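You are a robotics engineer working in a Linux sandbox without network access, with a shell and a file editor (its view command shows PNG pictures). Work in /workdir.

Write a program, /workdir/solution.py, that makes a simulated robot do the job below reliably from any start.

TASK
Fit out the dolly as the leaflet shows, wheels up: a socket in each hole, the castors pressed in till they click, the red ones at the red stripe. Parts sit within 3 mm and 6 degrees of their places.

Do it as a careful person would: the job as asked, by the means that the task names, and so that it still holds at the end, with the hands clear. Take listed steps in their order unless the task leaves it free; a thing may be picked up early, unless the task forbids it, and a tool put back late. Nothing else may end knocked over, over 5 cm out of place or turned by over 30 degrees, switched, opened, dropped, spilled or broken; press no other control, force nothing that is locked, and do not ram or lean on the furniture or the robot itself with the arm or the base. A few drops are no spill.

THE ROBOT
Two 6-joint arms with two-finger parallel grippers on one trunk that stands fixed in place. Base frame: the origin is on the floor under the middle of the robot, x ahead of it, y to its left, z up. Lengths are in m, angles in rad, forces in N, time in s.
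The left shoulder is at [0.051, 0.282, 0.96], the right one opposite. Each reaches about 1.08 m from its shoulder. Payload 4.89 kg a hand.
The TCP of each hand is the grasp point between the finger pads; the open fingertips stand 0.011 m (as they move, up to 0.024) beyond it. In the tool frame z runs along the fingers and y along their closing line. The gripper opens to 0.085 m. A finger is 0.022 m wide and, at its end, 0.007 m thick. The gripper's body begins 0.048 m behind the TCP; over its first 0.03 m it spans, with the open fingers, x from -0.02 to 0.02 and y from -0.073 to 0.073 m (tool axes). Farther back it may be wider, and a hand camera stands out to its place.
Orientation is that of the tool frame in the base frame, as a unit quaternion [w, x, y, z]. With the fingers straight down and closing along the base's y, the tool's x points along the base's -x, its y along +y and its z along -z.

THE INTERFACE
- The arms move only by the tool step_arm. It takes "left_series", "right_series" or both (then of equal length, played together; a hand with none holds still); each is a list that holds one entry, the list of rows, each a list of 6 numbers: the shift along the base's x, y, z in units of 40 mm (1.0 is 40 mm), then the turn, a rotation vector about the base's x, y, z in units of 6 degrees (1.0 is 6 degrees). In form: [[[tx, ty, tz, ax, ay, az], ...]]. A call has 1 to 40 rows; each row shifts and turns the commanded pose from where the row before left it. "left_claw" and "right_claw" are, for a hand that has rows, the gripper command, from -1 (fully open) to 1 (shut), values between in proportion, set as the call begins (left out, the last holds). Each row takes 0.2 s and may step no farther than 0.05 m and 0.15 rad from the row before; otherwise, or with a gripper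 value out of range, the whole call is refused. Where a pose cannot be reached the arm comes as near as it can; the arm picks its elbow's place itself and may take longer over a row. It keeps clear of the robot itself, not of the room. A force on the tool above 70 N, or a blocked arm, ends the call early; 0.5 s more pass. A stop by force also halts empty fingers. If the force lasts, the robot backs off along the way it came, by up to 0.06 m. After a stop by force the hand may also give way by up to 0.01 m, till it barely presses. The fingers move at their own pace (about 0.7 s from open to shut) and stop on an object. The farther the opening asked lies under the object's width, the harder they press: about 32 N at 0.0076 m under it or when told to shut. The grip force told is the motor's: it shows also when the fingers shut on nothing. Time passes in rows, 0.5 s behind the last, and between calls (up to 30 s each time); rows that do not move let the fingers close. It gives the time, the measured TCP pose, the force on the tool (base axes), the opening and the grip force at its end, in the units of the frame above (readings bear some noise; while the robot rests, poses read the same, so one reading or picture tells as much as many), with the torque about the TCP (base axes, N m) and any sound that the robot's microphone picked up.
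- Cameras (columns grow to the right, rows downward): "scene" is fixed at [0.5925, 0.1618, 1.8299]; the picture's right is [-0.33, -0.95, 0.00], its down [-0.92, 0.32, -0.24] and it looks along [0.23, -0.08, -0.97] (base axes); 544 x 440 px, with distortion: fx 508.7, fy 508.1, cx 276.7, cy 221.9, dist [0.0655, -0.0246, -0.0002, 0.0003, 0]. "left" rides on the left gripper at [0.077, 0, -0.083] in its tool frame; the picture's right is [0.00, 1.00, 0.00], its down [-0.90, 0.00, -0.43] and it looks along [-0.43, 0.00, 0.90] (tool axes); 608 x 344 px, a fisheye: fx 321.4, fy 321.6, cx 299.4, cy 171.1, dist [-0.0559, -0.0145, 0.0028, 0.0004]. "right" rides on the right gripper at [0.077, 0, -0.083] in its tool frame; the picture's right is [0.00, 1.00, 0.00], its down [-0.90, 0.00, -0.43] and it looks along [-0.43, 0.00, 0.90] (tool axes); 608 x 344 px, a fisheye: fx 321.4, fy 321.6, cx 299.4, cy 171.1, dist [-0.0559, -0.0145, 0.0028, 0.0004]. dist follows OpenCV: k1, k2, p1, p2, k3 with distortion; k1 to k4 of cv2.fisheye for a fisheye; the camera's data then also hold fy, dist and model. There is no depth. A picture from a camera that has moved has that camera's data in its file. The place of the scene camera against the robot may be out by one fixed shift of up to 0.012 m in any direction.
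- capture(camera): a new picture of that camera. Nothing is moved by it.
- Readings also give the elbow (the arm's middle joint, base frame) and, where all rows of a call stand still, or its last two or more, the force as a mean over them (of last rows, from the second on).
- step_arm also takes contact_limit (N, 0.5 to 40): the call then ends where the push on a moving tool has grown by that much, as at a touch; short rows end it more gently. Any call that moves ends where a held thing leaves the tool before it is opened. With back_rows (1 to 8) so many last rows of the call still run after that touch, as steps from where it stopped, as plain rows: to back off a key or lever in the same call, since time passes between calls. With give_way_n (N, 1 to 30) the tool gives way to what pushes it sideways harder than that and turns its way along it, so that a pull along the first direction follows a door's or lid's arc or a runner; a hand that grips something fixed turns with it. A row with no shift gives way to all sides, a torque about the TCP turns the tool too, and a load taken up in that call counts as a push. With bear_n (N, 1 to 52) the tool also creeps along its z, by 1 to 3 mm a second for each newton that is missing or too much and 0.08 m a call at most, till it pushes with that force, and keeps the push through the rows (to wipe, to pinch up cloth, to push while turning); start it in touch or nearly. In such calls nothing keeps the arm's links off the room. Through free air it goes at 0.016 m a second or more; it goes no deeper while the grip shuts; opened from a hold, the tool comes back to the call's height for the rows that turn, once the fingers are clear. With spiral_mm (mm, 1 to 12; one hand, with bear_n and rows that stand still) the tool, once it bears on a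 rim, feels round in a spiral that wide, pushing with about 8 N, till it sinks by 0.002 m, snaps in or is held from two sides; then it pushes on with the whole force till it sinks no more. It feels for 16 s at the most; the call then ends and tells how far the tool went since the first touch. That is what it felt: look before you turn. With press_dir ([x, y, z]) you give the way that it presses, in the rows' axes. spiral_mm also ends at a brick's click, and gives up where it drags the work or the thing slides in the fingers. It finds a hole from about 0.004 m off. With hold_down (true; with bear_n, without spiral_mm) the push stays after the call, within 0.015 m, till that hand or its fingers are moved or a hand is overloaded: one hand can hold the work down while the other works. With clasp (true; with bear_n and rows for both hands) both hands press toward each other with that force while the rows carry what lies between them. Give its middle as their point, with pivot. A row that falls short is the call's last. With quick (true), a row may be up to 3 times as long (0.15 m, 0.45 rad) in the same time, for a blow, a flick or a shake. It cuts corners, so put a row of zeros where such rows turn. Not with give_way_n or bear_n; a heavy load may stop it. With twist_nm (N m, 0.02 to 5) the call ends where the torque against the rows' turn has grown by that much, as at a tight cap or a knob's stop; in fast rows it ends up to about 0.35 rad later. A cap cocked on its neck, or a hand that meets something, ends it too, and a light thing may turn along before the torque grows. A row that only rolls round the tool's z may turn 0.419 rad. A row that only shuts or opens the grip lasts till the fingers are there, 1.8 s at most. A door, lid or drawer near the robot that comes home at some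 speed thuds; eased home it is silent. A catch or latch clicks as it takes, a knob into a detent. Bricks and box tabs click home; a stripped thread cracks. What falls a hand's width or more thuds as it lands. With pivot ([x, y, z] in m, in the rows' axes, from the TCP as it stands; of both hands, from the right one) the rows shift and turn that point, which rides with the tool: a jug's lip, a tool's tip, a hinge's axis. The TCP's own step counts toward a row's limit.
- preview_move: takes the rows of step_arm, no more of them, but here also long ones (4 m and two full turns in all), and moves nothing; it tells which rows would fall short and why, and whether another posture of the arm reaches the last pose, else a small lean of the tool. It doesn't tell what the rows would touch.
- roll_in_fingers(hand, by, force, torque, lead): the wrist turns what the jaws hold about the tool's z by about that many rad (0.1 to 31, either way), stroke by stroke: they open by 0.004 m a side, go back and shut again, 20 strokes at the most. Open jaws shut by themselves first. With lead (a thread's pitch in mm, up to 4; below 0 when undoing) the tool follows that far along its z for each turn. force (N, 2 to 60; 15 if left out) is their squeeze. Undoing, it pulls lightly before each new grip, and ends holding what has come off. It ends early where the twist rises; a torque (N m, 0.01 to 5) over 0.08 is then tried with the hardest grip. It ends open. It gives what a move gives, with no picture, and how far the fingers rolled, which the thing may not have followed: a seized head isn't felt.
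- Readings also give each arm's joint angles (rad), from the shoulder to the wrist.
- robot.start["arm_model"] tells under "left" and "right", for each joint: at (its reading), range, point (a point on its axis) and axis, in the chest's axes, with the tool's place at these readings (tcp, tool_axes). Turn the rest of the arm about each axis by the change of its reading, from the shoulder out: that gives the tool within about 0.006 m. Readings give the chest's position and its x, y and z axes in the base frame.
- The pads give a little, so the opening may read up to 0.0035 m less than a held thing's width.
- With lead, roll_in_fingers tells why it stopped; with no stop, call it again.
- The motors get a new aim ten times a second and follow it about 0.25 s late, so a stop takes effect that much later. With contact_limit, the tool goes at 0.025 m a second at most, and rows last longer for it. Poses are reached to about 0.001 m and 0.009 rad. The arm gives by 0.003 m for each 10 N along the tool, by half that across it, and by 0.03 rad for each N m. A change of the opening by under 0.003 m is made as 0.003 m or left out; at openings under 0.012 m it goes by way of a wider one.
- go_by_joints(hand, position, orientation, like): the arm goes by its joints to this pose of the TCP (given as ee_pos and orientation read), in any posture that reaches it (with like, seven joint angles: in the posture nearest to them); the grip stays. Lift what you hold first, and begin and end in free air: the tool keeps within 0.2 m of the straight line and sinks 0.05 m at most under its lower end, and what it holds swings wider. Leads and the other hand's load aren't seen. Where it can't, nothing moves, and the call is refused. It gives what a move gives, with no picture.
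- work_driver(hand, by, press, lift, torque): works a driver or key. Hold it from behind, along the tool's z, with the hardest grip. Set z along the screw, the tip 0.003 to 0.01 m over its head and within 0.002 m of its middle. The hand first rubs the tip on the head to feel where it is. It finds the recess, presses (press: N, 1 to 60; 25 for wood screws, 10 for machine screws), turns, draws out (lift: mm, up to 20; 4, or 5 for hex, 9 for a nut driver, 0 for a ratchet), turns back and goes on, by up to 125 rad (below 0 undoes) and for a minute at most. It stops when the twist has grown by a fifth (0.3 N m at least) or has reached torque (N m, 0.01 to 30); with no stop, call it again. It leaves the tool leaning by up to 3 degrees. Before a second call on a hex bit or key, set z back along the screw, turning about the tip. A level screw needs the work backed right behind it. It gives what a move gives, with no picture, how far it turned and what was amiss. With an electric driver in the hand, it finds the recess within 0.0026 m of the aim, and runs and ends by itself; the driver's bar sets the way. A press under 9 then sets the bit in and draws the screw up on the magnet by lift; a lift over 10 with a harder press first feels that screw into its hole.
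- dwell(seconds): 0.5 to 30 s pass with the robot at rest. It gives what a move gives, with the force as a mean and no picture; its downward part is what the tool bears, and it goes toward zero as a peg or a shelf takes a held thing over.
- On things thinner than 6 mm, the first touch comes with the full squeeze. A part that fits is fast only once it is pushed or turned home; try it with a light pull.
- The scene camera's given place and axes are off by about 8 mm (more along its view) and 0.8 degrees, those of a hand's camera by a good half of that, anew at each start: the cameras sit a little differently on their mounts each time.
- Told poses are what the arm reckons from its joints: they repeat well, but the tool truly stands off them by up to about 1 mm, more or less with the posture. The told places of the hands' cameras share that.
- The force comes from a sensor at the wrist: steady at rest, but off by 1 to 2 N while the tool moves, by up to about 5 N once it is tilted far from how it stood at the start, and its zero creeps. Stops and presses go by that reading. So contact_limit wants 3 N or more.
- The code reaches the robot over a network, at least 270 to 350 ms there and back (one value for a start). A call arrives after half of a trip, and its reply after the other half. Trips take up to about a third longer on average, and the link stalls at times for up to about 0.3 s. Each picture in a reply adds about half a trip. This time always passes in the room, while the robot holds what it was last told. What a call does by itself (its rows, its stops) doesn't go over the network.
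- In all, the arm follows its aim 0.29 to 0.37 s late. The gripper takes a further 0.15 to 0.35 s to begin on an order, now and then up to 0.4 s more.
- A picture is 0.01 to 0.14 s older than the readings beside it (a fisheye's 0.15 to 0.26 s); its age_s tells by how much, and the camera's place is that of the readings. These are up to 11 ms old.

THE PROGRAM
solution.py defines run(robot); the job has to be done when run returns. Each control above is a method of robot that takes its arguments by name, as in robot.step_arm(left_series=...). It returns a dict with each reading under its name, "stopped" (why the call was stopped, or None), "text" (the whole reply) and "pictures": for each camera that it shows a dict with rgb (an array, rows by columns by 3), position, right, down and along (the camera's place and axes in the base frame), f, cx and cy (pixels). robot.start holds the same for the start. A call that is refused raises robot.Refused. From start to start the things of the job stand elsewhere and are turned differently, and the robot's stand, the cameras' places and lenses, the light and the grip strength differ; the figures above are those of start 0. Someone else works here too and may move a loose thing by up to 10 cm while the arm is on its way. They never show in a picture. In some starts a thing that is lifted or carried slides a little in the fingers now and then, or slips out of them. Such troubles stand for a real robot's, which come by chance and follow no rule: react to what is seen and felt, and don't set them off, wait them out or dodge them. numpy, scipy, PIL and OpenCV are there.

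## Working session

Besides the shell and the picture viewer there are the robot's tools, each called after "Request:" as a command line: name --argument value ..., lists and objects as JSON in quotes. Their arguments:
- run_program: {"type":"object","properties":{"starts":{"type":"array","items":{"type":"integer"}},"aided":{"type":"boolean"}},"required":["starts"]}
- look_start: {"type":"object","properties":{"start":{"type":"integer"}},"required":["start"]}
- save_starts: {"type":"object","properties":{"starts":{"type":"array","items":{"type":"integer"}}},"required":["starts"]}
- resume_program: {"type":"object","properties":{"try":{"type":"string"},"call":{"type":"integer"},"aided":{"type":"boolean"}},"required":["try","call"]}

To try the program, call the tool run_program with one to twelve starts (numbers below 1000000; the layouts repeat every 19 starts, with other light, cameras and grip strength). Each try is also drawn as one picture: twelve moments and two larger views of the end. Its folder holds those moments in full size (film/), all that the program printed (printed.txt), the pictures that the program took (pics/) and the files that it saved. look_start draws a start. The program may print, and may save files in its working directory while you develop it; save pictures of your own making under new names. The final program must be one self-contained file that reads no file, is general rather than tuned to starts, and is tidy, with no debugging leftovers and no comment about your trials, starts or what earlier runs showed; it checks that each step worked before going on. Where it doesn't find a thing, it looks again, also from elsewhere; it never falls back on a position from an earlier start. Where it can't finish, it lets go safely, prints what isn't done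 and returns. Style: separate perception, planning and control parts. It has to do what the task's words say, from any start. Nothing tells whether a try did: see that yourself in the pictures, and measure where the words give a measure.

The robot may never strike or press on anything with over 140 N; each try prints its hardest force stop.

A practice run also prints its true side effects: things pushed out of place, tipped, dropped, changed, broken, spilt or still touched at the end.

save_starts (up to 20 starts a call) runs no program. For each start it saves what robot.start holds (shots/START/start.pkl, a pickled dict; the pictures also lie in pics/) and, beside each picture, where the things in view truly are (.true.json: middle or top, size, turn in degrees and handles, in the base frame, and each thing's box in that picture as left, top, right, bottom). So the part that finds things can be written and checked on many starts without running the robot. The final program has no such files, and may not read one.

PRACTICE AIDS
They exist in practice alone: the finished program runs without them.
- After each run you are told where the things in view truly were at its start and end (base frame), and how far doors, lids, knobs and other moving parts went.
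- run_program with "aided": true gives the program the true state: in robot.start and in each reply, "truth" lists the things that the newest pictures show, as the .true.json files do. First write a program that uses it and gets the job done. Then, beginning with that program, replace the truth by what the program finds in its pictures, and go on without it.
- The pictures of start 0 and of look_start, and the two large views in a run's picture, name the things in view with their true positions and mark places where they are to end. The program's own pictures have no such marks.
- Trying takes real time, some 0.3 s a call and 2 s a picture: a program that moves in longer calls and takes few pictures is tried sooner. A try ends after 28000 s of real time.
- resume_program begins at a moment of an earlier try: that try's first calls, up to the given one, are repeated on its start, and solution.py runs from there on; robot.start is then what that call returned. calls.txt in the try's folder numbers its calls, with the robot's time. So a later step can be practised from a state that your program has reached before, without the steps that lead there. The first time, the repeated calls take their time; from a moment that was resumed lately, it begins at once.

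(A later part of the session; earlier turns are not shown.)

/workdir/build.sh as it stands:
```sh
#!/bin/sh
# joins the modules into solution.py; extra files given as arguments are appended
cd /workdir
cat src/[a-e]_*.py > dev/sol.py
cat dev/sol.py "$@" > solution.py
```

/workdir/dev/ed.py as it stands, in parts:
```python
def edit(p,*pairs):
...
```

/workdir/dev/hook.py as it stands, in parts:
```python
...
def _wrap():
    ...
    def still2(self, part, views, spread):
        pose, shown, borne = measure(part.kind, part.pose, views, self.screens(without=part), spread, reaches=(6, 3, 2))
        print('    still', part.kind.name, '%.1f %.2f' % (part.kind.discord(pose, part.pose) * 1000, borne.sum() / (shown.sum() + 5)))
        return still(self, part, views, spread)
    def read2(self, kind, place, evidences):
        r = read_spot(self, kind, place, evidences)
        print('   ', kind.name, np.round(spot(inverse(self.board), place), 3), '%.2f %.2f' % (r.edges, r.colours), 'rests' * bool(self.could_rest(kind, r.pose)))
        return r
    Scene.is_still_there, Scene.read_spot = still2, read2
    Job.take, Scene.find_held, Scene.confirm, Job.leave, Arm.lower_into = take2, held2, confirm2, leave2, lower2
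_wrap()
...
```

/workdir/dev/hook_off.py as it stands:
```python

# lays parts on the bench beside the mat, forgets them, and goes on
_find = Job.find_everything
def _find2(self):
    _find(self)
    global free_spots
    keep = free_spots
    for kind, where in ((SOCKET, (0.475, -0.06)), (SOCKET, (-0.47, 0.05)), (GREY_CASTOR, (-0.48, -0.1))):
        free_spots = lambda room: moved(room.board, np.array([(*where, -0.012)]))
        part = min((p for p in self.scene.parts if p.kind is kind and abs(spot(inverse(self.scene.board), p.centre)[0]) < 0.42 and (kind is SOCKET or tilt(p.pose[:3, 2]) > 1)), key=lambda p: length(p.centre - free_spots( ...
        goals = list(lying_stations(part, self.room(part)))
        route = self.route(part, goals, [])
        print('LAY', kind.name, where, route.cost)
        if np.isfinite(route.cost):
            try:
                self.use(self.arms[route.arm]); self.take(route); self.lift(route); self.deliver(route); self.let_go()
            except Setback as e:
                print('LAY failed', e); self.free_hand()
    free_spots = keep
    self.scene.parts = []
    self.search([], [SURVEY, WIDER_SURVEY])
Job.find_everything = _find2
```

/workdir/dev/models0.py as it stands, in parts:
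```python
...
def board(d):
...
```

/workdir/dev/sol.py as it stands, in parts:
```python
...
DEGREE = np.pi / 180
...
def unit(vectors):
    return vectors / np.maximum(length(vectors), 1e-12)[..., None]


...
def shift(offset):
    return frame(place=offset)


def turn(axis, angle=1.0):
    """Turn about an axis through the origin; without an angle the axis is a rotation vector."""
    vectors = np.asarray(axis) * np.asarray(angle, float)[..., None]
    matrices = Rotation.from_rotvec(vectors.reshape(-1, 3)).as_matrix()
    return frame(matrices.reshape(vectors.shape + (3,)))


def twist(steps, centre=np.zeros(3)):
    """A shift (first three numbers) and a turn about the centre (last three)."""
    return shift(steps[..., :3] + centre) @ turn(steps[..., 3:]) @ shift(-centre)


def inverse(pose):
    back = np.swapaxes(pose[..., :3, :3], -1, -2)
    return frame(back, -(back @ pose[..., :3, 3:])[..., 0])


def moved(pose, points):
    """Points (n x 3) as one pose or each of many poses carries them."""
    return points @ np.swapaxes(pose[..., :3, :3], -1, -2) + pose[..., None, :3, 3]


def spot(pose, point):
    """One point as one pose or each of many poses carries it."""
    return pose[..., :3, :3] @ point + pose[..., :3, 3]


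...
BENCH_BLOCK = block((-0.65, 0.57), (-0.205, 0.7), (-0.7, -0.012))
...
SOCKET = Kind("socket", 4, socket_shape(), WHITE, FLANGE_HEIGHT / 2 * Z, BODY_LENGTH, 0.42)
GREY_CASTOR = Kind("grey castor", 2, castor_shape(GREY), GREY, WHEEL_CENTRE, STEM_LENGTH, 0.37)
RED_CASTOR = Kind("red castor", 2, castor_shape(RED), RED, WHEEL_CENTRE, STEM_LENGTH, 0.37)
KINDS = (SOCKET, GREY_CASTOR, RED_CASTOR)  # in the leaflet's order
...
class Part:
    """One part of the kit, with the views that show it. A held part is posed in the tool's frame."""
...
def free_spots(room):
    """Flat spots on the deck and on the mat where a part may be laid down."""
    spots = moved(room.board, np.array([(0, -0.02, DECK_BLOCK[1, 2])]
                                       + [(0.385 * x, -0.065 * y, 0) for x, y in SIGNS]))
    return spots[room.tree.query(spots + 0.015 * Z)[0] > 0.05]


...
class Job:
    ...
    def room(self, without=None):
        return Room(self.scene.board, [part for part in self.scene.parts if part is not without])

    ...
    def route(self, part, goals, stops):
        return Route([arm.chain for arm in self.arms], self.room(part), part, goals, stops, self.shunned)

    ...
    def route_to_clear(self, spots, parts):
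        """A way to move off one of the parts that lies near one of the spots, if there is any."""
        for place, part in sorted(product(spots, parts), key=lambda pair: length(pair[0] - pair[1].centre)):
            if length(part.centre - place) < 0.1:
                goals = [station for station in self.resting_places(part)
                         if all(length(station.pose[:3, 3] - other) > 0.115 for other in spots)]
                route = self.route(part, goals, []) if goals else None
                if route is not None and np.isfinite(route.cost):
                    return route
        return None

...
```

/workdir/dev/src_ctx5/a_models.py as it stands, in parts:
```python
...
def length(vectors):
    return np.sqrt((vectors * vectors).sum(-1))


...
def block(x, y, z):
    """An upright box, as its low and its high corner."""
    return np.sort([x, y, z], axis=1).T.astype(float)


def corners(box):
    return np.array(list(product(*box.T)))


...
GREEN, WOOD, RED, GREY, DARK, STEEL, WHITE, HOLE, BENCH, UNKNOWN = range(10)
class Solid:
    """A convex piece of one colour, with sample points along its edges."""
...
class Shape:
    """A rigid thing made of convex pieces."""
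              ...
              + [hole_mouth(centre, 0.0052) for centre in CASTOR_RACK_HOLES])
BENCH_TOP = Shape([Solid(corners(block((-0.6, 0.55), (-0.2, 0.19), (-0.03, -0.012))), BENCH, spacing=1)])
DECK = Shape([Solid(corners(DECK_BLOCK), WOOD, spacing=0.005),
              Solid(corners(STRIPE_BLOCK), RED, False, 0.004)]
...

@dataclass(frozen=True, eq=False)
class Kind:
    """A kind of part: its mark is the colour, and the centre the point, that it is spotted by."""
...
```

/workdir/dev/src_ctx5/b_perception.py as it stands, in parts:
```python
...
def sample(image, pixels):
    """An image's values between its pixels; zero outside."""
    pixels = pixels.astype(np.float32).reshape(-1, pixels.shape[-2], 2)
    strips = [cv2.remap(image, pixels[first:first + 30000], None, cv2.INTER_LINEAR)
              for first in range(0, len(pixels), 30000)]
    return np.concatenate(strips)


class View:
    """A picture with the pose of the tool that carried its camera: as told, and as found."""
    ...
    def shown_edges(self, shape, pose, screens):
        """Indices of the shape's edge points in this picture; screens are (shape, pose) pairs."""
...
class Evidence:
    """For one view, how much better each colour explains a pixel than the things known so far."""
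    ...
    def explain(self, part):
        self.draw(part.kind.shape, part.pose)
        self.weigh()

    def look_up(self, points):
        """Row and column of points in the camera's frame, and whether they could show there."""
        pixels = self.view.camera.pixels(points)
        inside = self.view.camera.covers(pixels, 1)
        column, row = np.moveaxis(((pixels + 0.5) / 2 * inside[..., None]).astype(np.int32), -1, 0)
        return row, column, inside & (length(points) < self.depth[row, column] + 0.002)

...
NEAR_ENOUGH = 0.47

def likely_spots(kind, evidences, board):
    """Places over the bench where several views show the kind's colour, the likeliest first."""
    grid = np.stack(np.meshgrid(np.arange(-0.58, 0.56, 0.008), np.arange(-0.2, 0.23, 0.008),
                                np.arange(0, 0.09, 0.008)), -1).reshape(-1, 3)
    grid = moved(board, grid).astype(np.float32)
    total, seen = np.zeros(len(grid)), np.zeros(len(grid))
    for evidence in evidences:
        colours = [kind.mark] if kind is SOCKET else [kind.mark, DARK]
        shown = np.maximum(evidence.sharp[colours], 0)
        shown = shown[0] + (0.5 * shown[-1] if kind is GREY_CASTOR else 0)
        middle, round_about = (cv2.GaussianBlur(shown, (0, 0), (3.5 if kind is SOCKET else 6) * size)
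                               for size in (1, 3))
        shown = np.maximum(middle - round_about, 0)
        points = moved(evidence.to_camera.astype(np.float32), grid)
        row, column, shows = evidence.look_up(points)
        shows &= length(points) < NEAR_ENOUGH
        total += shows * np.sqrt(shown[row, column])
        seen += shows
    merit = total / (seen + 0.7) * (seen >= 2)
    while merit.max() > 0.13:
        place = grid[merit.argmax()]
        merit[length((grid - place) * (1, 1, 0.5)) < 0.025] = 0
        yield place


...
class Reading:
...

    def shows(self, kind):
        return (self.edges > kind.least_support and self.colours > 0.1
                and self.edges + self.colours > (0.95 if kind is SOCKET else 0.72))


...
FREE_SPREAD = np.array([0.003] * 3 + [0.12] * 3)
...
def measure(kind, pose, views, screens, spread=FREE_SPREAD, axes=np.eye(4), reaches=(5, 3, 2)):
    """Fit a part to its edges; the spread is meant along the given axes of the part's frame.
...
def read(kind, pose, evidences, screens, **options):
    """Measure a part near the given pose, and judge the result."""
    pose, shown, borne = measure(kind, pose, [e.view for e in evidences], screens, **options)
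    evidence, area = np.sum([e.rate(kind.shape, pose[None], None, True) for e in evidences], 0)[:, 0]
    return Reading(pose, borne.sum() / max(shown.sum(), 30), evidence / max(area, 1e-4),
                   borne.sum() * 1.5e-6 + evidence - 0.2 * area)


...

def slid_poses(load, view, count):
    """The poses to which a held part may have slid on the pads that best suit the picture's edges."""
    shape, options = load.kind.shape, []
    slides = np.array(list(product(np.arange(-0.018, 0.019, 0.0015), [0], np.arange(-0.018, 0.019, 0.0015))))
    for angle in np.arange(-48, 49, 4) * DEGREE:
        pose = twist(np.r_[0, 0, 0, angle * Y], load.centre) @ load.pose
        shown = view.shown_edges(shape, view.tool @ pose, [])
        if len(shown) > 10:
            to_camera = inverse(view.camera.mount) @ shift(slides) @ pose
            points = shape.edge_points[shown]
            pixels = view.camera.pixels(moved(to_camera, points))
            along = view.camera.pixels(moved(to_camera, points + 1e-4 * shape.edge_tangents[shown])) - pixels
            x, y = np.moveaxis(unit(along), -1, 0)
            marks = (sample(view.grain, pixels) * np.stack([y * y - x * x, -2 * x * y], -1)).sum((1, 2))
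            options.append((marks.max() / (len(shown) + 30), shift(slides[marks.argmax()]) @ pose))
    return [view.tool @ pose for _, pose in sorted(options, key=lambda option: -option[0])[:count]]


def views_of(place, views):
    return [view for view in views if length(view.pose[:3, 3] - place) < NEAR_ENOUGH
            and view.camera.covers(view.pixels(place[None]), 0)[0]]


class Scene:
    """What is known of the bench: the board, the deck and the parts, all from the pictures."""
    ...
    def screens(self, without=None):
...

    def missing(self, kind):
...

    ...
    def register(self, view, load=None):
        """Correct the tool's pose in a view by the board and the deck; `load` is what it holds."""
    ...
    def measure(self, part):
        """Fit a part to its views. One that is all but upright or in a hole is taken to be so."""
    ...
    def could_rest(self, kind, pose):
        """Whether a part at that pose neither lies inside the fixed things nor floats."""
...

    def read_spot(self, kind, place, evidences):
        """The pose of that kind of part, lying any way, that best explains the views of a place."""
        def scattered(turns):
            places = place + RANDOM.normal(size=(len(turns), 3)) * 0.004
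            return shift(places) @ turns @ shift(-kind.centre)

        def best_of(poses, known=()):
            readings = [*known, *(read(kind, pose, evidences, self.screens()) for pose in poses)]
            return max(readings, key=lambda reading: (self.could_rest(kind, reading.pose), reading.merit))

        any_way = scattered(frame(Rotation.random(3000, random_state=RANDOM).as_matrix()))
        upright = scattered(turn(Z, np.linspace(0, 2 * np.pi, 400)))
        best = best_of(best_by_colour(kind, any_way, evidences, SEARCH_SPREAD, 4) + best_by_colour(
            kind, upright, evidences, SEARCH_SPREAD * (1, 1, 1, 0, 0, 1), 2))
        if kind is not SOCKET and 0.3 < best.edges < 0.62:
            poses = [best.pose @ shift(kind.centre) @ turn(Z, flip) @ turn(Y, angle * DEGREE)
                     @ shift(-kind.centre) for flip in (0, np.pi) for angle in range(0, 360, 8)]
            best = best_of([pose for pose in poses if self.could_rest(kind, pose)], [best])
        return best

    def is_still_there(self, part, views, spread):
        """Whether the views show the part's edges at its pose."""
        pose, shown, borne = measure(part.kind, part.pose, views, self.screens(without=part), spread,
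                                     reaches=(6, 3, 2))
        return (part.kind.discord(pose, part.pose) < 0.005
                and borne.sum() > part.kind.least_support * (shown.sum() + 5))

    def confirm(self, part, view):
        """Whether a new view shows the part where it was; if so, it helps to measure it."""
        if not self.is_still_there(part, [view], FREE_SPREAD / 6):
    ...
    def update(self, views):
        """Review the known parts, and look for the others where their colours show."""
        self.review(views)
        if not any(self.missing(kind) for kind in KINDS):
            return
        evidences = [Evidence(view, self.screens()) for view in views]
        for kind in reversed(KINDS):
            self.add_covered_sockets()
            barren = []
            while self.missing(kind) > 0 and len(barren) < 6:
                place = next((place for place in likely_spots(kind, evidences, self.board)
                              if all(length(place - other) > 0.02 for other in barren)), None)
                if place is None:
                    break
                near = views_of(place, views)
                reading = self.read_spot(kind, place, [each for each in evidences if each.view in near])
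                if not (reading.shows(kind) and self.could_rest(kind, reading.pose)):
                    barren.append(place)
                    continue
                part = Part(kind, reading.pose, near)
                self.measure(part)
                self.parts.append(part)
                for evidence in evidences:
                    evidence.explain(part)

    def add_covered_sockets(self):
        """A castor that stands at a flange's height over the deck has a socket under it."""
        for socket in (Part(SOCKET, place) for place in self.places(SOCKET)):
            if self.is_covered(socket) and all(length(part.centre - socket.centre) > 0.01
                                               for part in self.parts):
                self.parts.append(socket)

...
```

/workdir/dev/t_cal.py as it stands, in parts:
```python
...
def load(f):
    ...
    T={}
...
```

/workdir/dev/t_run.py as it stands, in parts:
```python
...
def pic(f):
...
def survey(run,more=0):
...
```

```bash
cd /workdir && python3 - <<'E'
import sys
sys.path.insert(0,'dev'); from ed import edit
edit('src/b_perception.py',
 (('def slid_poses(load, view, count):','def views_of(place, views):'),
'''def best_by_edges(kind, poses, slides, views, screens, count):
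    """Shift each pose by the slide that lays it best on the pictures' edges; gives the best few."""
    shape, options = kind.shape, []
    for pose in poses:
        slid, marks, total = shift(slides) @ pose, np.zeros(len(slides)), 30
        for view in views:
            shown = view.shown_edges(shape, pose, screens)
            if len(shown) > 10:
                to_camera, points = (inverse(view.pose) @ slid).astype(np.float32), shape.edge_points[shown]
                pixels, further = (view.camera.pixels(moved(to_camera, each.astype(np.float32)))
                                   for each in (points, points + 5e-4 * shape.edge_tangents[shown]))
                x, y = np.moveaxis(unit(further - pixels), -1, 0)
                marks += (sample(view.grain, pixels) * np.stack([y * y - x * x, -2 * x * y], -1)).sum((1, 2))
                total += len(shown)
        options.append((marks.max() / total, slid[marks.argmax()]))
    return [pose for _, pose in sorted(options, key=lambda option: -option[0])[:count]]


def square_of_slides(first, second, reach, step):
    """Shifts along two directions, up to `reach` either way."""
    return np.array(list(product(np.arange(-reach, reach + step / 2, step), repeat=2))) @ [first, second]


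def slid_poses(load, view, count):
    """The poses to which a held part may have slid on the pads that best suit the picture."""
    turns = twist(np.outer(np.arange(-48, 49, 4) * DEGREE, np.r_[0, 0, 0, Y]), load.centre)
    slides = square_of_slides(view.tool[:3, 0], view.tool[:3, 2], 0.018, 0.0015)
    return best_by_edges(load.kind, view.tool @ turns @ load.pose, slides, [view], [], count)


def resting_poses(kind, ground):
    """The ways in which a part may rest on flat ground, its centre over the given point."""
    turns = turn(Z, np.arange(0, 360, 8) * DEGREE)
    if kind is SOCKET:
        turns = np.concatenate([turns @ turn(X, 72 * DEGREE), turn(X, [0, np.pi])])
    else:
        turns = np.concatenate([turns @ turn(X, side * np.pi / 2) for side in (-1, 1)])
    poses = turns @ shift(-kind.centre)
    return shift(ground - moved(poses, kind.shape.corners)[..., 2].min(1)[:, None] * Z) @ poses


'''),
 ('''            best = best_of([pose for pose in poses if self.could_rest(kind, pose)], [best])
        return best
''','''            best = best_of([pose for pose in poses if self.could_rest(kind, pose)], [best])
        return best

    def read_bare_spot(self, kind, place, evidences):
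        """The same for a place on the bare bench, where pale parts show by their edges alone."""
        ground = np.r_[place[:2], self.board[2, 3] + BENCH_BLOCK[1, 2]]
        slides = square_of_slides(X, Y, kind.shape.radius * 0.6, 0.002)
        poses = best_by_edges(kind, resting_poses(kind, ground), slides, [each.view for each in evidences],
                              self.screens(), 5)
        return max((read(kind, pose, evidences, self.screens(), spread=FREE_SPREAD / 2) for pose in poses),
                   key=lambda reading: (self.could_rest(kind, reading.pose), reading.edges))
'''))
E
sed -n '/def best_by_edges/,/^def views_of/p' src/b_perception.py | tail -8; ./build.sh dev/hook.py
cat > dev/t_off.py <<'E'
from t_run import *
import time
def views(run,nums):
    S,V,q=survey(run); d='/workdir/runs/'+run; cams={}
    for v,f in zip(V,sorted(glob.glob(d+'/pics/*.png'))[3:]): cams[f.split('_')[-1][:-4]]=v.camera
    fs=[glob.glob(d+'/pics/%03d_*.png'%n)[0] for n in nums]
    return S,[S.register(View(cams[f.split('_')[-1][:-4]],pic(f))) for f in fs]
SETS=[('022_start117',[91,93,96,98,101,106,108,111,113,115]),('022_start117',[91,93,96,98,101,106,108,111,113,115,119,121,123,126,128,130]),
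      ('022_start130',[94,96,99,101,104,109,111,114,116,118]),('022_start130',[94,96,99,101,104,109,111,114,116,118,122,124,126,129,131,133,137,139,141,144,146,148])]
if __name__=='__main__':
  for run,nums in SETS:
    S,V=views(run,nums); E=[Evidence(v,S.screens()) for v in V]; print(run,len(V),[round(v.camera.clarity,2) for v in V[::5]])
    for kind in (GREY_CASTOR,SOCKET):
        for i,place in zip(range(12),likely_spots(kind,E,S.board)):
            L=spot(inverse(S.board),place)
            if abs(L[0])<0.42 and abs(L[1])<0.16: continue
            near=views_of(place,V); t=time.time(); r=S.read_bare_spot(kind,place,[e for e in E if e.view in near])
            print('  ',i,kind.name,L.round(3),len(near),'%.2f %.2f'%(r.edges,r.colours),S.could_rest(kind,r.pose),(spot(inverse(S.board)@r.pose,kind.centre)*1000).round(),'%.1fs'%(time.time()-t))
E
cd dev && python3 t_off.py
```

```text
        turns = np.concatenate([turns @ turn(X, 72 * DEGREE), turn(X, [0, np.pi])])
    else:
        turns = np.concatenate([turns @ turn(X, side * np.pi / 2) for side in (-1, 1)])
    poses = turns @ shift(-kind.centre)
    return shift(ground - moved(poses, kind.shape.corners)[..., 2].min(1)[:, None] * Z) @ poses


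def views_of(place, views):
022_start117 10 [np.float64(0.67), np.float64(0.79)]
   7 grey castor [-0.46 -0.1   0.  ] 4 0.35 0.13 True [-475.  -93.    5.] 9.6s
   9 grey castor [-0.44 -0.09  0.02] 5 0.25 0.08 True [-454. -100.    4.] 10.0s
   10 grey castor [-0.36 -0.18  0.08] 3 0.36 -0.41 False [-351. -150.    4.] 4.7s
   11 grey castor [ 0.18 -0.2   0.01] 3 0.19 0.13 True [ 199. -224.    5.] 5.1s
   5 socket [ 0.48 -0.06  0.  ] 3 0.69 0.64 True [484. -57.   3.] 0.7s
022_start117 16 [np.float64(0.67), np.float64(0.79), np.float64(0.67), np.float64(0.67)]
   5 grey castor [-0.16 -0.2   0.06] 4 0.14 0.12 True [-191. -222.    4.] 7.7s
   8 grey castor [-0.52 -0.1   0.  ] 5 0.58 0.17 True [-501. -101.    4.] 13.2s
   11 grey castor [ 0.18 -0.2   0.01] 3 0.19 0.13 True [ 199. -224.    5.] 5.2s
   7 socket [ 0.48 -0.06  0.  ] 3 0.69 0.64 True [484. -57.   3.] 0.5s
022_start130 10 [np.float64(0.73), np.float64(0.75)]
   1 grey castor [-0.44 -0.1   0.02] 5 0.69 0.37 True [-459.  -98.    4.] 10.0s
   5 grey castor [-0.47 -0.09  0.  ] 3 0.67 0.28 True [-459.  -98.    4.] 8.0s
   6 grey castor [-0.45 -0.12  0.  ] 4 0.68 0.34 True [-459.  -98.    3.] 8.3s
   8 grey castor [ 0.19 -0.2   0.02] 3 0.19 0.21 True [ 213. -224.    4.] 5.3s
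   10 grey castor [-0.44 -0.07  0.02] 5 0.69 0.37 True [-459.  -98.    4.] 10.1s
   5 socket [-0.18  0.22  0.02] 5 0.12 0.10 True [-178.  203.    2.] 0.8s
   7 socket [-0.46  0.05  0.02] 3 0.75 0.23 True [-460.   51.    2.] 0.5s
   9 socket [-0.16  0.21  0.02] 5 0.15 0.08 True [-158.  197.    1.] 0.7s
   10 socket [ 0.47 -0.07  0.  ] 3 0.70 0.38 True [482. -72.   3.] 0.5s
   11 socket [-0.2   0.2   0.05] 5 0.15 0.12 True [-190.  195.    2.] 0.8s
022_start130 22 [np.float64(0.73), np.float64(0.75), np.float64(0.73), np.float64(0.73), np.float64(0.75)]
   3 grey castor [-0.44 -0.09  0.01] 9 0.65 0.28 True [-459.  -98.    3.] 17.5s
   4 grey castor [-0.45 -0.11  0.  ] 7 0.65 0.27 True [-459.  -98.    3.] 15.2s
   5 grey castor [-0.16 -0.2   0.06] 4 0.16 0.07 True [-180. -224.    4.] 8.4s
   6 grey castor [ 0.18 -0.2   0.06] 5 0.16 0.20 True [ 201. -224.    5.] 9.9s
   10 grey castor [ 0.19 -0.18  0.09] 4 0.08 -0.86 False [ 160. -146.    5.] 7.5s
   3 socket [ 0.47 -0.06  0.  ] 6 0.64 0.34 True [483. -71.   2.] 1.0s
   4 socket [-0.17  0.22  0.02] 7 0.25 0.50 True [-157.  232.    4.] 1.0s
   5 socket [-0.47  0.05  0.01] 6 0.73 0.28 True [-460.   51.    2.] 1.0s
   8 socket [-0.08  0.22  0.02] 7 0.13 -0.11 True [-94. 199.   2.] 1.1s
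   10 socket [-0.2   0.21  0.03] 9 0.14 0.08 True [-194.  197.    2.] 1.4s
   11 socket [-0.17  0.2   0.03] 10 0.14 0.05 True [-160.  196.    2.] 1.5s
```

```bash
cd /workdir && python3 - <<'E'
import sys
sys.path.insert(0,'dev'); from ed import edit
edit('src/a_models.py',
 ('''BENCH_TOP = Shape([Solid(corners(block((-0.6, 0.55), (-0.2, 0.19), (-0.03, -0.012))), BENCH, spacing=1)])
''','''BENCH_TOP = Shape([Solid(corners(block(x, y, (-0.03, -0.012))), BENCH, spacing=1) for x, y in (
    ((-0.6, 0.55), (-0.2, 0.19)), ((-0.6, -0.28), (0.19, 0.3)), ((0.28, 0.55), (0.19, 0.3)))])
'''))
edit('src/b_perception.py',
 ('''            shown = view.shown_edges(shape, pose, screens)
            if len(shown) > 10:
                to_camera,''','''            shown = view.shown_edges(shape, pose, screens)
            if len(shown) > 10:
                shown = shown[::stride]
                to_camera,'''),
 ('def best_by_edges(kind, poses, slides, views, screens, count):','def best_by_edges(kind, poses, slides, views, screens, count, stride=1):'),
 (('def likely_spots(kind, evidences, board):','@dataclass\nclass Reading:'),
'''def peaks(evidences, images, board, heights):
    """Places over the bench where the images of several views agree on something, the best first."""
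    grid = np.stack(np.meshgrid(np.arange(-0.58, 0.56, 0.008), np.arange(-0.2, 0.28, 0.008), heights), -1)
    grid = moved(board, grid.reshape(-1, 3)).astype(np.float32)
    total, seen = np.zeros(len(grid)), np.zeros(len(grid))
    for evidence, image in zip(evidences, images):
        points = moved(evidence.to_camera.astype(np.float32), grid)
        row, column, shows = evidence.look_up(points)
        shows &= length(points) < NEAR_ENOUGH
        total += shows * np.sqrt(np.maximum(image[row, column], 0))
        seen += shows
    merit = total / (seen + 0.7) * (seen >= 2)
    while merit.max() > 0.13:
        place = grid[merit.argmax()]
        merit[length((grid - place) * (1, 1, 0.5)) < 0.025] = 0
        yield place


def blobs(image, size):
    """How much an image stands out at each pixel from its wider surroundings."""
    return cv2.GaussianBlur(image, (0, 0), size) - cv2.GaussianBlur(image, (0, 0), 3 * size)


def likely_spots(kind, evidences, board):
    """Places that show the kind's colour."""
    def image(evidence):
        mark, hub = np.maximum(evidence.sharp[[kind.mark, DARK]], 0)
        return blobs(mark + 0.5 * hub * (kind is GREY_CASTOR), 3.5 if kind is SOCKET else 6)

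    return peaks(evidences, map(image, evidences), board, np.arange(0, 0.09, 0.008))


def marked_spots(kind, evidences, board):
    """Places that show edges where the bench should be bare."""
    def image(evidence):
        bare = cv2.erode((evidence.expected == BENCH).astype(np.uint8), np.ones((7, 7)))
        return blobs(length(evidence.view.grain)[::2, ::2] * bare, 3.5 if kind is SOCKET else 6)

    return peaks(evidences, map(image, evidences), board, [0.004])


'''),
 ('''self.screens(), 5)
        return max((read''','''self.screens(), 5, stride=3)
        return max((read'''))
E
./build.sh dev/hook.py
cat > dev/t_off2.py <<'E'
from t_off import *
for run,nums in SETS+[('020_start200',None),('020_start201',None),('020_start205',None)]:
    S,V=views(run,nums) if nums else survey(run)[:2]; E=[Evidence(v,S.screens()) for v in V]; print(run,len(V))
    for kind in (GREY_CASTOR,SOCKET):
        for i,place in zip(range(6),marked_spots(kind,E,S.board)):
            L=spot(inverse(S.board),place)
            near=views_of(place,V); t=time.time(); r=S.read_bare_spot(kind,place,[e for e in E if e.view in near])
            print('  ',i,kind.name,L.round(3),len(near),'%.2f %.2f'%(r.edges,r.colours),S.could_rest(kind,r.pose),(spot(inverse(S.board)@r.pose,kind.centre)*1000).round(),'%.1fs'%(time.time()-t))
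E
cd dev && python3 t_off2.py
```

```text
022_start117 10
   0 grey castor [ 0.47 -0.06  0.  ] 3 0.20 -0.38 False [453. -62.   3.] 3.6s
   1 grey castor [-0.52 -0.1   0.  ] 3 0.62 0.19 True [-501. -101.    4.] 3.2s
   2 grey castor [-0.46  0.04  0.  ] 3 0.15 -0.43 True [-455.   40.    3.] 3.1s
   3 grey castor [-0.46 -0.09  0.  ] 4 0.35 0.13 True [-475.  -93.    5.] 3.9s
   4 grey castor [-0.51 -0.08  0.  ] 3 0.62 0.19 True [-501. -101.    4.] 3.5s
   5 grey castor [-0.49 -0.11  0.  ] 3 0.62 0.19 True [-501. -101.    4.] 3.4s
   0 socket [ 0.47 -0.05  0.  ] 3 0.35 0.36 True [470. -58.   2.] 0.5s
   1 socket [-0.46  0.04  0.  ] 3 0.76 -0.03 True [-462.   43.    3.] 0.3s
   2 socket [-0.52 -0.11  0.  ] 3 0.42 -0.59 True [-509. -101.    3.] 0.3s
   3 socket [-0.45 -0.09  0.  ] 4 0.33 -0.14 True [-456.  -83.    3.] 0.4s
   4 socket [-0.52 -0.09  0.  ] 2 0.40 -0.53 True [-510. -101.    2.] 0.2s
   5 socket [0.32 0.18 0.  ] 3 0.17 -0.68 True [328. 194.   3.] 0.3s
022_start117 16
   0 grey castor [-0.52 -0.1   0.  ] 6 0.58 0.17 True [-501. -101.    4.] 6.5s
   1 grey castor [-0.47  0.04  0.  ] 6 0.17 -0.37 True [-456.   41.    4.] 6.4s
   2 grey castor [ 0.47 -0.06  0.  ] 3 0.20 -0.38 False [453. -62.   3.] 3.3s
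   3 grey castor [-0.51 -0.08  0.  ] 6 0.58 0.17 True [-501. -101.    4.] 6.6s
   4 grey castor [-0.49 -0.11  0.  ] 6 0.58 0.17 True [-501. -101.    4.] 6.6s
   5 grey castor [-0.46 -0.09  0.  ] 7 0.29 0.02 True [-479.  -89.    3.] 7.2s
   0 socket [-0.47  0.04  0.  ] 6 0.75 0.02 True [-462.   44.    3.] 0.7s
   1 socket [-0.52 -0.11  0.  ] 6 0.36 -0.52 True [-503. -102.   13.] 0.7s
   2 socket [ 0.47 -0.05  0.  ] 3 0.35 0.36 True [470. -58.   2.] 0.3s
   3 socket [-0.45 -0.09  0.  ] 7 0.29 -0.21 True [-456.  -83.    3.] 0.7s
   4 socket [-0.52 -0.09  0.  ] 5 0.33 -0.42 True [-509. -101.    3.] 0.5s
   5 socket [-0.49 -0.12  0.  ] 6 0.33 -0.52 True [-504. -107.    4.] 0.6s
022_start130 10
   0 grey castor [-0.46 -0.1   0.  ] 4 0.68 0.34 True [-459.  -98.    3.] 3.9s
   1 grey castor [ 0.46 -0.06  0.  ] 4 0.25 -0.13 False [430. -58.   3.] 3.9s
   2 grey castor [-0.47 -0.12  0.  ] 4 0.68 0.34 True [-459.  -98.    3.] 3.7s
   3 grey castor [-0.46  0.05  0.  ] 3 0.18 -0.11 True [-455.   48.    3.] 3.1s
   4 grey castor [-0.45 -0.07  0.  ] 4 0.68 0.34 True [-459.  -98.    3.] 4.0s
   5 grey castor [-0.44 -0.1   0.  ] 5 0.69 0.37 True [-459.  -98.    4.] 4.3s
   0 socket [-0.45 -0.1   0.  ] 4 0.33 -0.24 True [-456.  -98.   14.] 0.4s
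   1 socket [-0.45  0.05  0.  ] 3 0.75 0.21 True [-460.   51.    2.] 0.3s
   2 socket [ 0.47 -0.08  0.  ] 4 0.72 0.38 True [482. -71.   3.] 0.4s
   3 socket [-0.46 -0.12  0.  ] 4 0.34 -0.18 True [-466. -113.    2.] 0.4s
   4 socket [ 0.46 -0.06  0.  ] 4 0.37 0.26 True [465. -69.   2.] 0.4s
   5 socket [-0.48  0.04  0.  ] 3 0.75 0.22 True [-460.   51.    2.] 0.3s
022_start130 22
   0 grey castor [-0.46 -0.09  0.  ] 7 0.65 0.27 True [-459.  -98.    3.] 7.3s
   1 grey castor [ 0.47 -0.06  0.  ] 6 0.17 -0.26 True [467. -67.   7.] 6.6s
   2 grey castor [-0.47  0.05  0.  ] 6 0.15 -0.10 True [-455.   47.    3.] 6.3s
   3 grey castor [-0.45 -0.11  0.  ] 7 0.65 0.27 True [-459.  -98.    3.] 6.6s
   4 grey castor [-0.48 -0.08  0.  ] 6 0.64 0.23 True [-459.  -98.    3.] 6.6s
   5 grey castor [-0.51 -0.11  0.  ] 6 0.26 0.03 True [-479. -103.    4.] 6.5s
   0 socket [-0.45 -0.09  0.  ] 7 0.40 -0.23 True [-458.  -98.   13.] 0.8s
   1 socket [-0.47  0.04  0.  ] 6 0.73 0.31 True [-460.   51.    2.] 0.7s
   2 socket [-0.46 -0.11  0.  ] 7 0.39 -0.24 True [-458.  -98.   12.] 0.8s
   3 socket [ 0.47 -0.06  0.  ] 6 0.64 0.35 True [483. -71.   2.] 0.7s
   4 socket [ 0.46 -0.08  0.  ] 7 0.28 0.30 True [465. -68.   3.] 0.8s
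   5 socket [-0.52 -0.11  0.  ] 5 0.25 -0.43 True [-503. -104.    3.] 0.6s
020_start200 10
   0 grey castor [ 0.39 -0.18  0.  ] 4 0.28 0.19 False [ 374. -160.    5.] 2.5s
   1 grey castor [-0.44 -0.01  0.  ] 4 0.08 -0.85 False [-458.   19.    2.] 3.6s
   2 grey castor [-0.44 -0.14  0.  ] 5 0.22 -0.55 False [-415. -153.    4.] 3.8s
   3 grey castor [-0.44  0.02  0.  ] 4 0.10 -0.83 False [-456.   55.    3.] 3.6s
   4 grey castor [ 0.36 -0.18  0.  ] 4 0.39 0.29 False [ 389. -148.    5.] 2.6s
   5 grey castor [-0.44 -0.05  0.  ] 5 0.09 -0.82 False [-457.  -78.    1.] 4.4s
   0 socket [ 0.39 -0.18  0.  ] 4 0.46 0.48 False [ 393. -170.    2.] 0.3s
   1 socket [-0.44 -0.01  0.  ] 4 0.16 -0.87 True [-455.   -2.    2.] 0.4s
   2 socket [-0.44 -0.16  0.  ] 5 0.41 -0.27 False [-431. -151.    3.] 0.5s
   3 socket [ 0.44 -0.14  0.  ] 4 0.33 -0.50 False [ 433. -154.    2.] 0.4s
   4 socket [-0.44  0.02  0.  ] 4 0.16 -0.89 True [-455.   18.    2.] 0.4s
   5 socket [ 0.35 -0.18  0.  ] 4 0.38 -0.47 True [ 353. -191.    4.] 0.4s
020_start201 10
   0 grey castor [ 0.44 -0.13  0.  ] 5 0.16 -0.78 False [ 439. -150.    5.] 3.4s
   1 grey castor [0.33 0.18 0.  ] 3 0.23 -0.56 False [315. 156.   4.] 3.0s
   2 grey castor [-0.44 -0.15  0.  ] 5 0.23 -0.52 False [-416. -128.    3.] 3.5s
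   3 grey castor [ 0.44 -0.02  0.  ] 4 0.11 -0.75 False [415. -21.   4.] 3.7s
   4 grey castor [0.44 0.1  0.  ] 3 0.18 -0.65 False [405.  93.   3.] 2.1s
   5 grey castor [0.44 0.13 0.  ] 3 0.11 -0.83 True [464. 136.   4.] 1.8s
   0 socket [-0.44 -0.15  0.  ] 5 0.25 -0.49 False [-432. -146.    4.] 0.5s
   1 socket [ 0.44 -0.02  0.  ] 4 0.23 -0.66 False [433.  -8.   3.] 0.4s
   2 socket [0.33 0.18 0.  ] 3 0.10 -0.91 True [323. 195.   3.] 0.3s
   3 socket [0.44 0.13 0.  ] 3 0.10 -0.96 True [449. 136.   3.] 0.3s
   4 socket [0.44 0.1  0.  ] 3 0.17 -0.79 True [444. 109.   1.] 0.3s
   5 socket [ 0.44 -0.13  0.  ] 5 0.11 -0.91 True [ 437. -140.    2.] 0.4s
020_start205 10
   0 grey castor [0.32 0.18 0.  ] 3 0.21 -0.43 False [298. 153.   4.] 3.0s
   1 grey castor [0.36 0.18 0.  ] 3 0.20 -0.46 False [328. 153.   4.] 2.8s
   2 grey castor [-0.44  0.09  0.  ] 3 0.14 -0.77 True [-453.  101.    4.] 2.1s
   3 grey castor [ 0.44 -0.14  0.  ] 5 0.15 -0.80 False [ 439. -154.    4.] 3.5s
   4 grey castor [-0.44 -0.07  0.  ] 5 0.18 -0.41 False [-417.  -63.    5.] 4.5s
   5 grey castor [0.3  0.18 0.  ] 3 0.24 -0.23 False [298. 145.   4.] 2.9s
   0 socket [0.31 0.18 0.  ] 3 0.25 -0.70 False [296. 171.   2.] 0.3s
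   1 socket [0.35 0.18 0.  ] 3 0.10 -0.93 True [335. 195.   2.] 0.3s
   2 socket [-0.4   0.18  0.  ] 3 0.11 -0.93 True [-402.  196.    2.] 0.3s
   3 socket [-0.44  0.    0.  ] 4 0.26 -0.44 False [-434.  -12.    2.] 0.4s
   4 socket [0.4  0.18 0.  ] 3 0.11 -0.94 True [409. 193.   3.] 0.3s
   5 socket [-0.31  0.18  0.  ] 3 0.13 -0.94 True [-317.  195.    3.] 0.3s
```

```bash
cd /workdir && python3 - <<'E'
import sys
sys.path.insert(0,'dev'); from ed import edit
edit('src/b_perception.py',
 ('np.ones((7, 7)))','np.ones((11, 11)))'),
 ('''    def shows(self, kind):
        return (self.edges > kind.least_support and self.colours > 0.1
                and self.edges + self.colours > (0.95 if kind is SOCKET else 0.72))
''','''    def shows(self, kind, on_bare_bench):
        if on_bare_bench:
            return self.edges > kind.least_support + 0.12 and self.colours > -0.15
        return (self.edges > kind.least_support and self.colours > 0.1
                and self.edges + self.colours > (0.95 if kind is SOCKET else 0.72))
'''),
 ('''        slides = square_of_slides(X, Y, kind.shape.radius * 0.6, 0.002)
        poses = best_by_edges(kind, resting_poses(kind, ground), slides, [each.view for each in evidences],
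                              self.screens(), 5, stride=3)
''','''        views = sorted((each.view for each in evidences), key=lambda view: length(view.pose[:3, 3] - place))
        poses = best_by_edges(kind, resting_poses(kind, ground), square_of_slides(X, Y, 0.026, 0.002),
                              views[:4], self.screens(), 5, stride=3)
'''),
 (('''        for kind in reversed(KINDS):
            self.add_covered_sockets()''','''    def add_covered_sockets(self):'''),
'''        for on_bare_bench, kind in product((False, True), reversed(KINDS)):
            self.add_covered_sockets()
            self.seek(kind, evidences, on_bare_bench)

    def seek(self, kind, evidences, on_bare_bench):
        """Read the likeliest spots, until no part of that kind is missing or too many were barren."""
        spots, read_spot, patience = ((marked_spots, self.read_bare_spot, 4) if on_bare_bench
                                      else (likely_spots, self.read_spot, 8))
        barren = []
        while self.missing(kind) > 0 and len(barren) < patience:
            place = next((place for place in spots(kind, evidences, self.board)
                          if all(length(place - other) > 0.02 for other in barren)), None)
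            if place is None:
                break
            near = views_of(place, [evidence.view for evidence in evidences])
            reading = read_spot(kind, place, [each for each in evidences if each.view in near])
            if not (reading.shows(kind, on_bare_bench) and self.could_rest(kind, reading.pose)):
                barren.append(place)
                continue
            part = Part(kind, reading.pose, near)
            self.measure(part)
            self.parts.append(part)
            for evidence in evidences:
                evidence.explain(part)

'''))
E
./build.sh dev/hook.py
cat > dev/t_off3.py <<'E'
from t_off import *
rb=Scene.read_bare_spot
def rb2(self,kind,place,ev):
    r=rb(self,kind,place,ev); print('   bare',kind.name,spot(inverse(self.board),place).round(3),'%.2f %.2f'%(r.edges,r.colours),self.could_rest(kind,r.pose)); return r
Scene.read_bare_spot=rb2
for run,nums in SETS:
    S,V=views(run,nums); t=time.time(); S.update(V); print(run,len(V),len(S.parts),'%.0fs'%(time.time()-t),[(p.kind.name[0],*(spot(inverse(S.board),p.centre)*1000).round().astype(int).tolist()) for p in S.parts])
for run in ('020_start201','020_start205','020_start207'):
    S,V,q=survey(run); S.update(V); E=[Evidence(v,S.screens()) for v in V]
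    print(run,len(S.parts),[[spot(inverse(S.board),p)[:2].round(2).tolist() for _,p in zip(range(5),marked_spots(k,E,S.board))] for k in KINDS[:2]])
E
cd dev && python3 t_off3.py
```

```text
   bare grey castor [-0.52 -0.1   0.  ] 0.62 0.19 True
   bare socket [-0.47  0.04  0.  ] 0.76 -0.03 True
022_start117 10 8 28s [('r', 324, 130, 15), ('r', 362, -14, 16), ('g', -297, 40, 70), ('s', -195, -89, 26), ('s', 252, 31, 26), ('s', 484, -57, 3), ('g', -501, -101, 4), ('s', -462, 43, 3)]
   bare grey castor [-0.52 -0.1   0.  ] 0.58 0.17 True
   bare socket [-0.47  0.04  0.  ] 0.75 0.02 True
022_start117 16 8 39s [('r', 324, 130, 15), ('r', 362, -14, 16), ('g', -297, 40, 70), ('s', -195, -89, 26), ('s', 252, 31, 26), ('s', 484, -57, 3), ('g', -501, -101, 4), ('s', -462, 44, 3)]
   bare grey castor [-0.46 -0.1   0.  ] 0.68 0.34 True
   bare socket [ 0.47 -0.08  0.  ] 0.72 0.38 True
022_start130 10 8 30s [('r', 331, 40, 63), ('r', 375, -50, 15), ('g', -297, 40, 70), ('s', -223, -130, 26), ('s', 274, 68, 26), ('s', -460, 51, 2), ('g', -459, -98, 3), ('s', 483, -71, 2)]
   bare grey castor [-0.47 -0.09  0.  ] 0.64 0.23 True
   bare socket [ 0.47 -0.06  0.  ] 0.64 0.34 True
022_start130 22 8 53s [('r', 331, 41, 63), ('r', 375, -50, 15), ('g', -297, 40, 70), ('s', -223, -130, 26), ('s', 274, 68, 26), ('s', -460, 51, 2), ('g', -459, -98, 3), ('s', 483, -71, 2)]
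020_start201 8 [[], []]
020_start205 8 [[], []]
020_start207 8 [[[-0.45, -0.16], [-0.45, -0.04], [-0.45, 0.01], [-0.45, -0.07], [-0.44, -0.1]], [[-0.45, -0.15], [-0.46, -0.06], [-0.45, -0.04]]]
```

```bash
cd /workdir && python3 - <<'E'
import sys
sys.path.insert(0,'dev'); from ed import edit
edit('src/b_perception.py',
 ('for on_bare_bench, kind in product((False, True), reversed(KINDS)):','for kind, on_bare_bench in product(reversed(KINDS), (False, True)):'))
edit('dev/hook.py',
 ('''    Scene.is_still_there, Scene.read_spot = still2, read2
''','''    bare = Scene.read_bare_spot
    def bare2(self, kind, place, evidences):
        r = bare(self, kind, place, evidences)
        print('    bare', kind.name, np.round(spot(inverse(self.board), place), 3), '%.2f %.2f' % (r.edges, r.colours), 'rests' * bool(self.could_rest(kind, r.pose)))
        return r
    Scene.is_still_there, Scene.read_spot, Scene.read_bare_spot = still2, read2, bare2
'''))
edit('dev/hook_off.py',
 ('''    for kind, where in ((SOCKET, (0.475, -0.06)), (SOCKET, (-0.47, 0.05)), (GREY_CASTOR, (-0.48, -0.1))):
''','''    R = np.random.default_rng(int(abs(self.scene.board[0, 3]) * 1e6))
    W = [(0.475, -0.08), (-0.47, 0.05), (-0.48, -0.1), (0.48, 0.09), (0.36, 0.215), (-0.37, 0.215)]
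    for kind, where in zip((SOCKET, SOCKET, GREY_CASTOR, RED_CASTOR), [W[i] for i in R.permutation(6)]):
'''),
 ("key=lambda p: length(p.centre - free_spots(self.room())[0]))","key=lambda p: length(p.centre - free_spots(self.room())[0]), default=None)\n        if part is None: continue"),
 ("        route = self.route(part, goals, [])\n","        if not goals: continue\n        route = self.route(part, goals, [])\n"))
E
./build.sh dev/hook.py dev/hook_off.py; python3 -c "import ast;ast.parse(open('solution.py').read())"; awk 'length>110' dev/sol.py
```

```text
(no output)
```

Request:
run_program --starts '[117,130,131,132,133,134]' --aided true

```text
start 117: the program ran to its end; ended at 1023 s after 357 calls; force stops 0; side effects: none; picture: runs/023_start117/film.png
truly, at the start (base frame, m): castor socket middle [0.845, 0.215, 0.767], turned -90.0 degrees; castor socket middle [0.716, 0.195, 0.767], turned 109.0 degrees; castor socket middle [0.836, -0.252, 0.767], turned 58.0 degrees; castor socket middle [0.701, -0.254, 0.767], turned -18.0 degrees; grey castor middle [0.845, 0.299, 0.801], turned -90.0 degrees; grey castor middle [0.765, 0.354, 0.768], turned -115.0 degrees; red braked castor middle [0.949, -0.31, 0.767], turned -34.0 degrees; red braked castor middle [0.789, -0.383, 0.767], turned -174.0 degrees; dolly deck middle [0.805, 0.0, 0.766], turned -90.0 degrees; green work board middle [0.805, 0.0, 0.761], turned -90.0 degrees
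truly, at the end (base frame, m): castor socket middle [0.739, -0.107, 0.774], turned -180.0 degrees; castor socket middle [0.739, 0.109, 0.774], turned -107.0 degrees; castor socket middle [0.871, -0.107, 0.774], turned -20.0 degrees; castor socket middle [0.871, 0.108, 0.774], turned -5.0 degrees; grey castor middle [0.871, 0.097, 0.809], turned -90.0 degrees; grey castor middle [0.739, 0.097, 0.809], turned -90.0 degrees; red braked castor middle [0.739, -0.125, 0.809], turned -90.0 degrees; red braked castor middle [0.871, -0.125, 0.809], turned -90.0 degrees
Looking again: the red castor is not where it was.
moves 17 calls 357 t 1023 real 557

start 130: the program ran to its end; ended at 889 s after 313 calls; force stops 0; side effects: none; picture: runs/023_start130/film.png
truly, at the start (base frame, m): castor socket middle [0.825, 0.231, 0.767], turned 126.0 degrees; castor socket middle [0.675, 0.273, 0.767], turned 67.0 degrees; castor socket middle [0.873, -0.224, 0.767], turned -40.0 degrees; castor socket middle [0.681, -0.213, 0.767], turned -127.0 degrees; grey castor middle [0.845, 0.349, 0.801], turned -90.0 degrees; grey castor middle [0.667, 0.337, 0.768], turned 116.0 degrees; red braked castor middle [0.848, -0.283, 0.794], turned 56.0 degrees; red braked castor middle [0.75, -0.305, 0.767], turned 27.0 degrees; dolly deck middle [0.805, 0.05, 0.766], turned -90.0 degrees; green work board middle [0.805, 0.05, 0.761], turned -90.0 degrees
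truly, at the end (base frame, m): castor socket middle [0.739, -0.058, 0.774], turned 76.0 degrees; castor socket middle [0.739, 0.158, 0.774], turned -105.0 degrees; castor socket middle [0.871, -0.058, 0.774], turned -83.0 degrees; castor socket middle [0.871, 0.158, 0.774], turned -157.0 degrees; grey castor middle [0.871, 0.147, 0.809], turned -89.0 degrees; grey castor middle [0.739, 0.147, 0.809], turned -89.0 degrees; red braked castor middle [0.871, -0.075, 0.809], turned -90.0 degrees; red braked castor middle [0.74, -0.075, 0.809], turned -88.0 degrees

moves 14 calls 313 t 889 real 506

start 131: the program ran to its end; ended at 1084 s after 359 calls; force stops 0; side effects: none; picture: runs/023_start131/film.png
truly, at the start (base frame, m): castor socket middle [0.845, 0.365, 0.767], turned -90.0 degrees; castor socket middle [0.745, 0.331, 0.767], turned 33.0 degrees; castor socket middle [0.814, -0.098, 0.767], turned -172.0 degrees; castor socket middle [0.714, -0.078, 0.767], turned 83.0 degrees; grey castor middle [0.845, 0.449, 0.801], turned -90.0 degrees; grey castor middle [0.699, 0.432, 0.768], turned 20.0 degrees; red braked castor middle [0.907, -0.18, 0.767], turned 98.0 degrees; red braked castor middle [0.726, -0.217, 0.767], turned 80.0 degrees; dolly deck middle [0.805, 0.15, 0.766], turned -90.0 degrees; green work board middle [0.805, 0.15, 0.761], turned -90.0 degrees
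truly, at the end (base frame, m): castor socket middle [0.871, 0.257, 0.774], turned -79.0 degrees; castor socket middle [0.871, 0.041, 0.774], turned -110.0 degrees; castor socket middle [0.739, 0.258, 0.774], turned 144.0 degrees; castor socket middle [0.739, 0.041, 0.774], turned 135.0 degrees; grey castor middle [0.871, 0.246, 0.809], turned -90.0 degrees; grey castor middle [0.739, 0.246, 0.809], turned -89.0 degrees; red braked castor middle [0.739, 0.024, 0.809], turned -91.0 degrees; red braked castor middle [0.872, 0.024, 0.809], turned -89.0 degrees

moves 17 calls 359 t 1084 real 592

start 132: the program ran to its end; ended at 922 s after 318 calls; force stops 0; side effects: none; picture: runs/023_start132/film.png
truly, at the start (base frame, m): castor socket middle [0.845, 0.265, 0.767], turned -90.0 degrees; castor socket middle [0.662, 0.25, 0.767], turned 180.0 degrees; castor socket middle [0.897, -0.233, 0.767], turned 70.0 degrees; castor socket middle [0.76, -0.207, 0.767], turned 93.0 degrees; grey castor middle [0.845, 0.349, 0.801], turned -90.0 degrees; grey castor middle [0.696, 0.334, 0.768], turned 165.0 degrees; red braked castor middle [0.764, -0.313, 0.767], turned 144.0 degrees; red braked castor middle [0.677, -0.285, 0.767], turned 128.0 degrees; dolly deck middle [0.805, 0.05, 0.766], turned -90.0 degrees; green work board middle [0.805, 0.05, 0.761], turned -90.0 degrees
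truly, at the end (base frame, m): castor socket middle [0.739, 0.159, 0.774], turned 45.0 degrees; castor socket middle [0.871, 0.158, 0.774], turned 159.0 degrees; castor socket middle [0.739, -0.058, 0.774], turned 46.0 degrees; castor socket middle [0.871, -0.058, 0.774], turned 32.0 degrees; grey castor middle [0.871, 0.147, 0.809], turned -90.0 degrees; grey castor middle [0.739, 0.147, 0.809], turned -90.0 degrees; red braked castor middle [0.871, -0.075, 0.809], turned -89.0 degrees; red braked castor middle [0.74, -0.075, 0.809], turned -88.0 degrees

moves 14 calls 318 t 922 real 509

start 133: the program ran to its end; ended at 942 s after 314 calls; force stops 0; side effects: none; picture: runs/023_start133/film.png
truly, at the start (base frame, m): castor socket middle [0.895, 0.315, 0.767], turned -90.0 degrees; castor socket middle [0.748, 0.318, 0.767], turned -165.0 degrees; castor socket middle [0.851, -0.152, 0.767], turned 50.0 degrees; castor socket middle [0.762, -0.139, 0.767], turned 12.0 degrees; grey castor middle [0.895, 0.399, 0.801], turned -90.0 degrees; grey castor middle [0.834, 0.474, 0.768], turned -142.0 degrees; red braked castor middle [0.838, -0.28, 0.767], turned -49.0 degrees; red braked castor middle [0.76, -0.308, 0.767], turned -65.0 degrees
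truly, at the end (base frame, m): castor socket middle [0.789, -0.009, 0.774], turned -126.0 degrees; castor socket middle [0.921, 0.207, 0.774], turned 180.0 degrees; castor socket middle [0.789, 0.207, 0.774], turned -170.0 degrees; castor socket middle [0.921, -0.009, 0.774], turned -13.0 degrees; grey castor middle [0.921, 0.196, 0.809], turned -90.0 degrees; grey castor middle [0.789, 0.196, 0.809], turned -89.0 degrees; red braked castor middle [0.789, -0.026, 0.809], turned -90.0 degrees; red braked castor middle [0.922, -0.026, 0.809], turned -86.0 degrees
Looking again: the red castor cannot be put in as it is held.
moves 15 calls 314 t 942 real 505

start 134: the program ran to its end; ended at 1206 s after 404 calls; force stops 0; side effects: none; picture: runs/023_start134/film.png
truly, at the start (base frame, m): castor socket middle [0.945, 0.165, 0.767], turned -90.0 degrees; castor socket middle [0.765, 0.133, 0.767], turned -10.0 degrees; castor socket middle [0.87, -0.31, 0.767], turned -26.0 degrees; castor socket middle [0.806, -0.264, 0.767], turned 113.0 degrees; grey castor middle [0.873, 0.321, 0.768], turned 84.0 degrees; grey castor middle [0.783, 0.262, 0.768], turned 131.0 degrees; red braked castor middle [0.937, -0.41, 0.767], turned 45.0 degrees; red braked castor middle [0.812, -0.45, 0.767], turned -178.0 degrees
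truly, at the end (base frame, m): castor socket middle [0.97, -0.159, 0.774], turned -31.0 degrees; castor socket middle [0.839, -0.158, 0.774], turned 79.0 degrees; castor socket middle [0.971, 0.057, 0.774], turned 136.0 degrees; grey castor middle [0.839, 0.046, 0.809], turned -91.0 degrees; grey castor middle [0.971, 0.046, 0.809], turned -91.0 degrees; red braked castor middle [0.839, -0.176, 0.809], turned -89.0 degrees; red braked castor middle [0.971, -0.176, 0.809], turned -89.0 degrees
Looking again: the fingers met something on their way round the socket.
Looking again: it does not show how the socket is held.
moves 19 calls 404 t 1206 real 607
```

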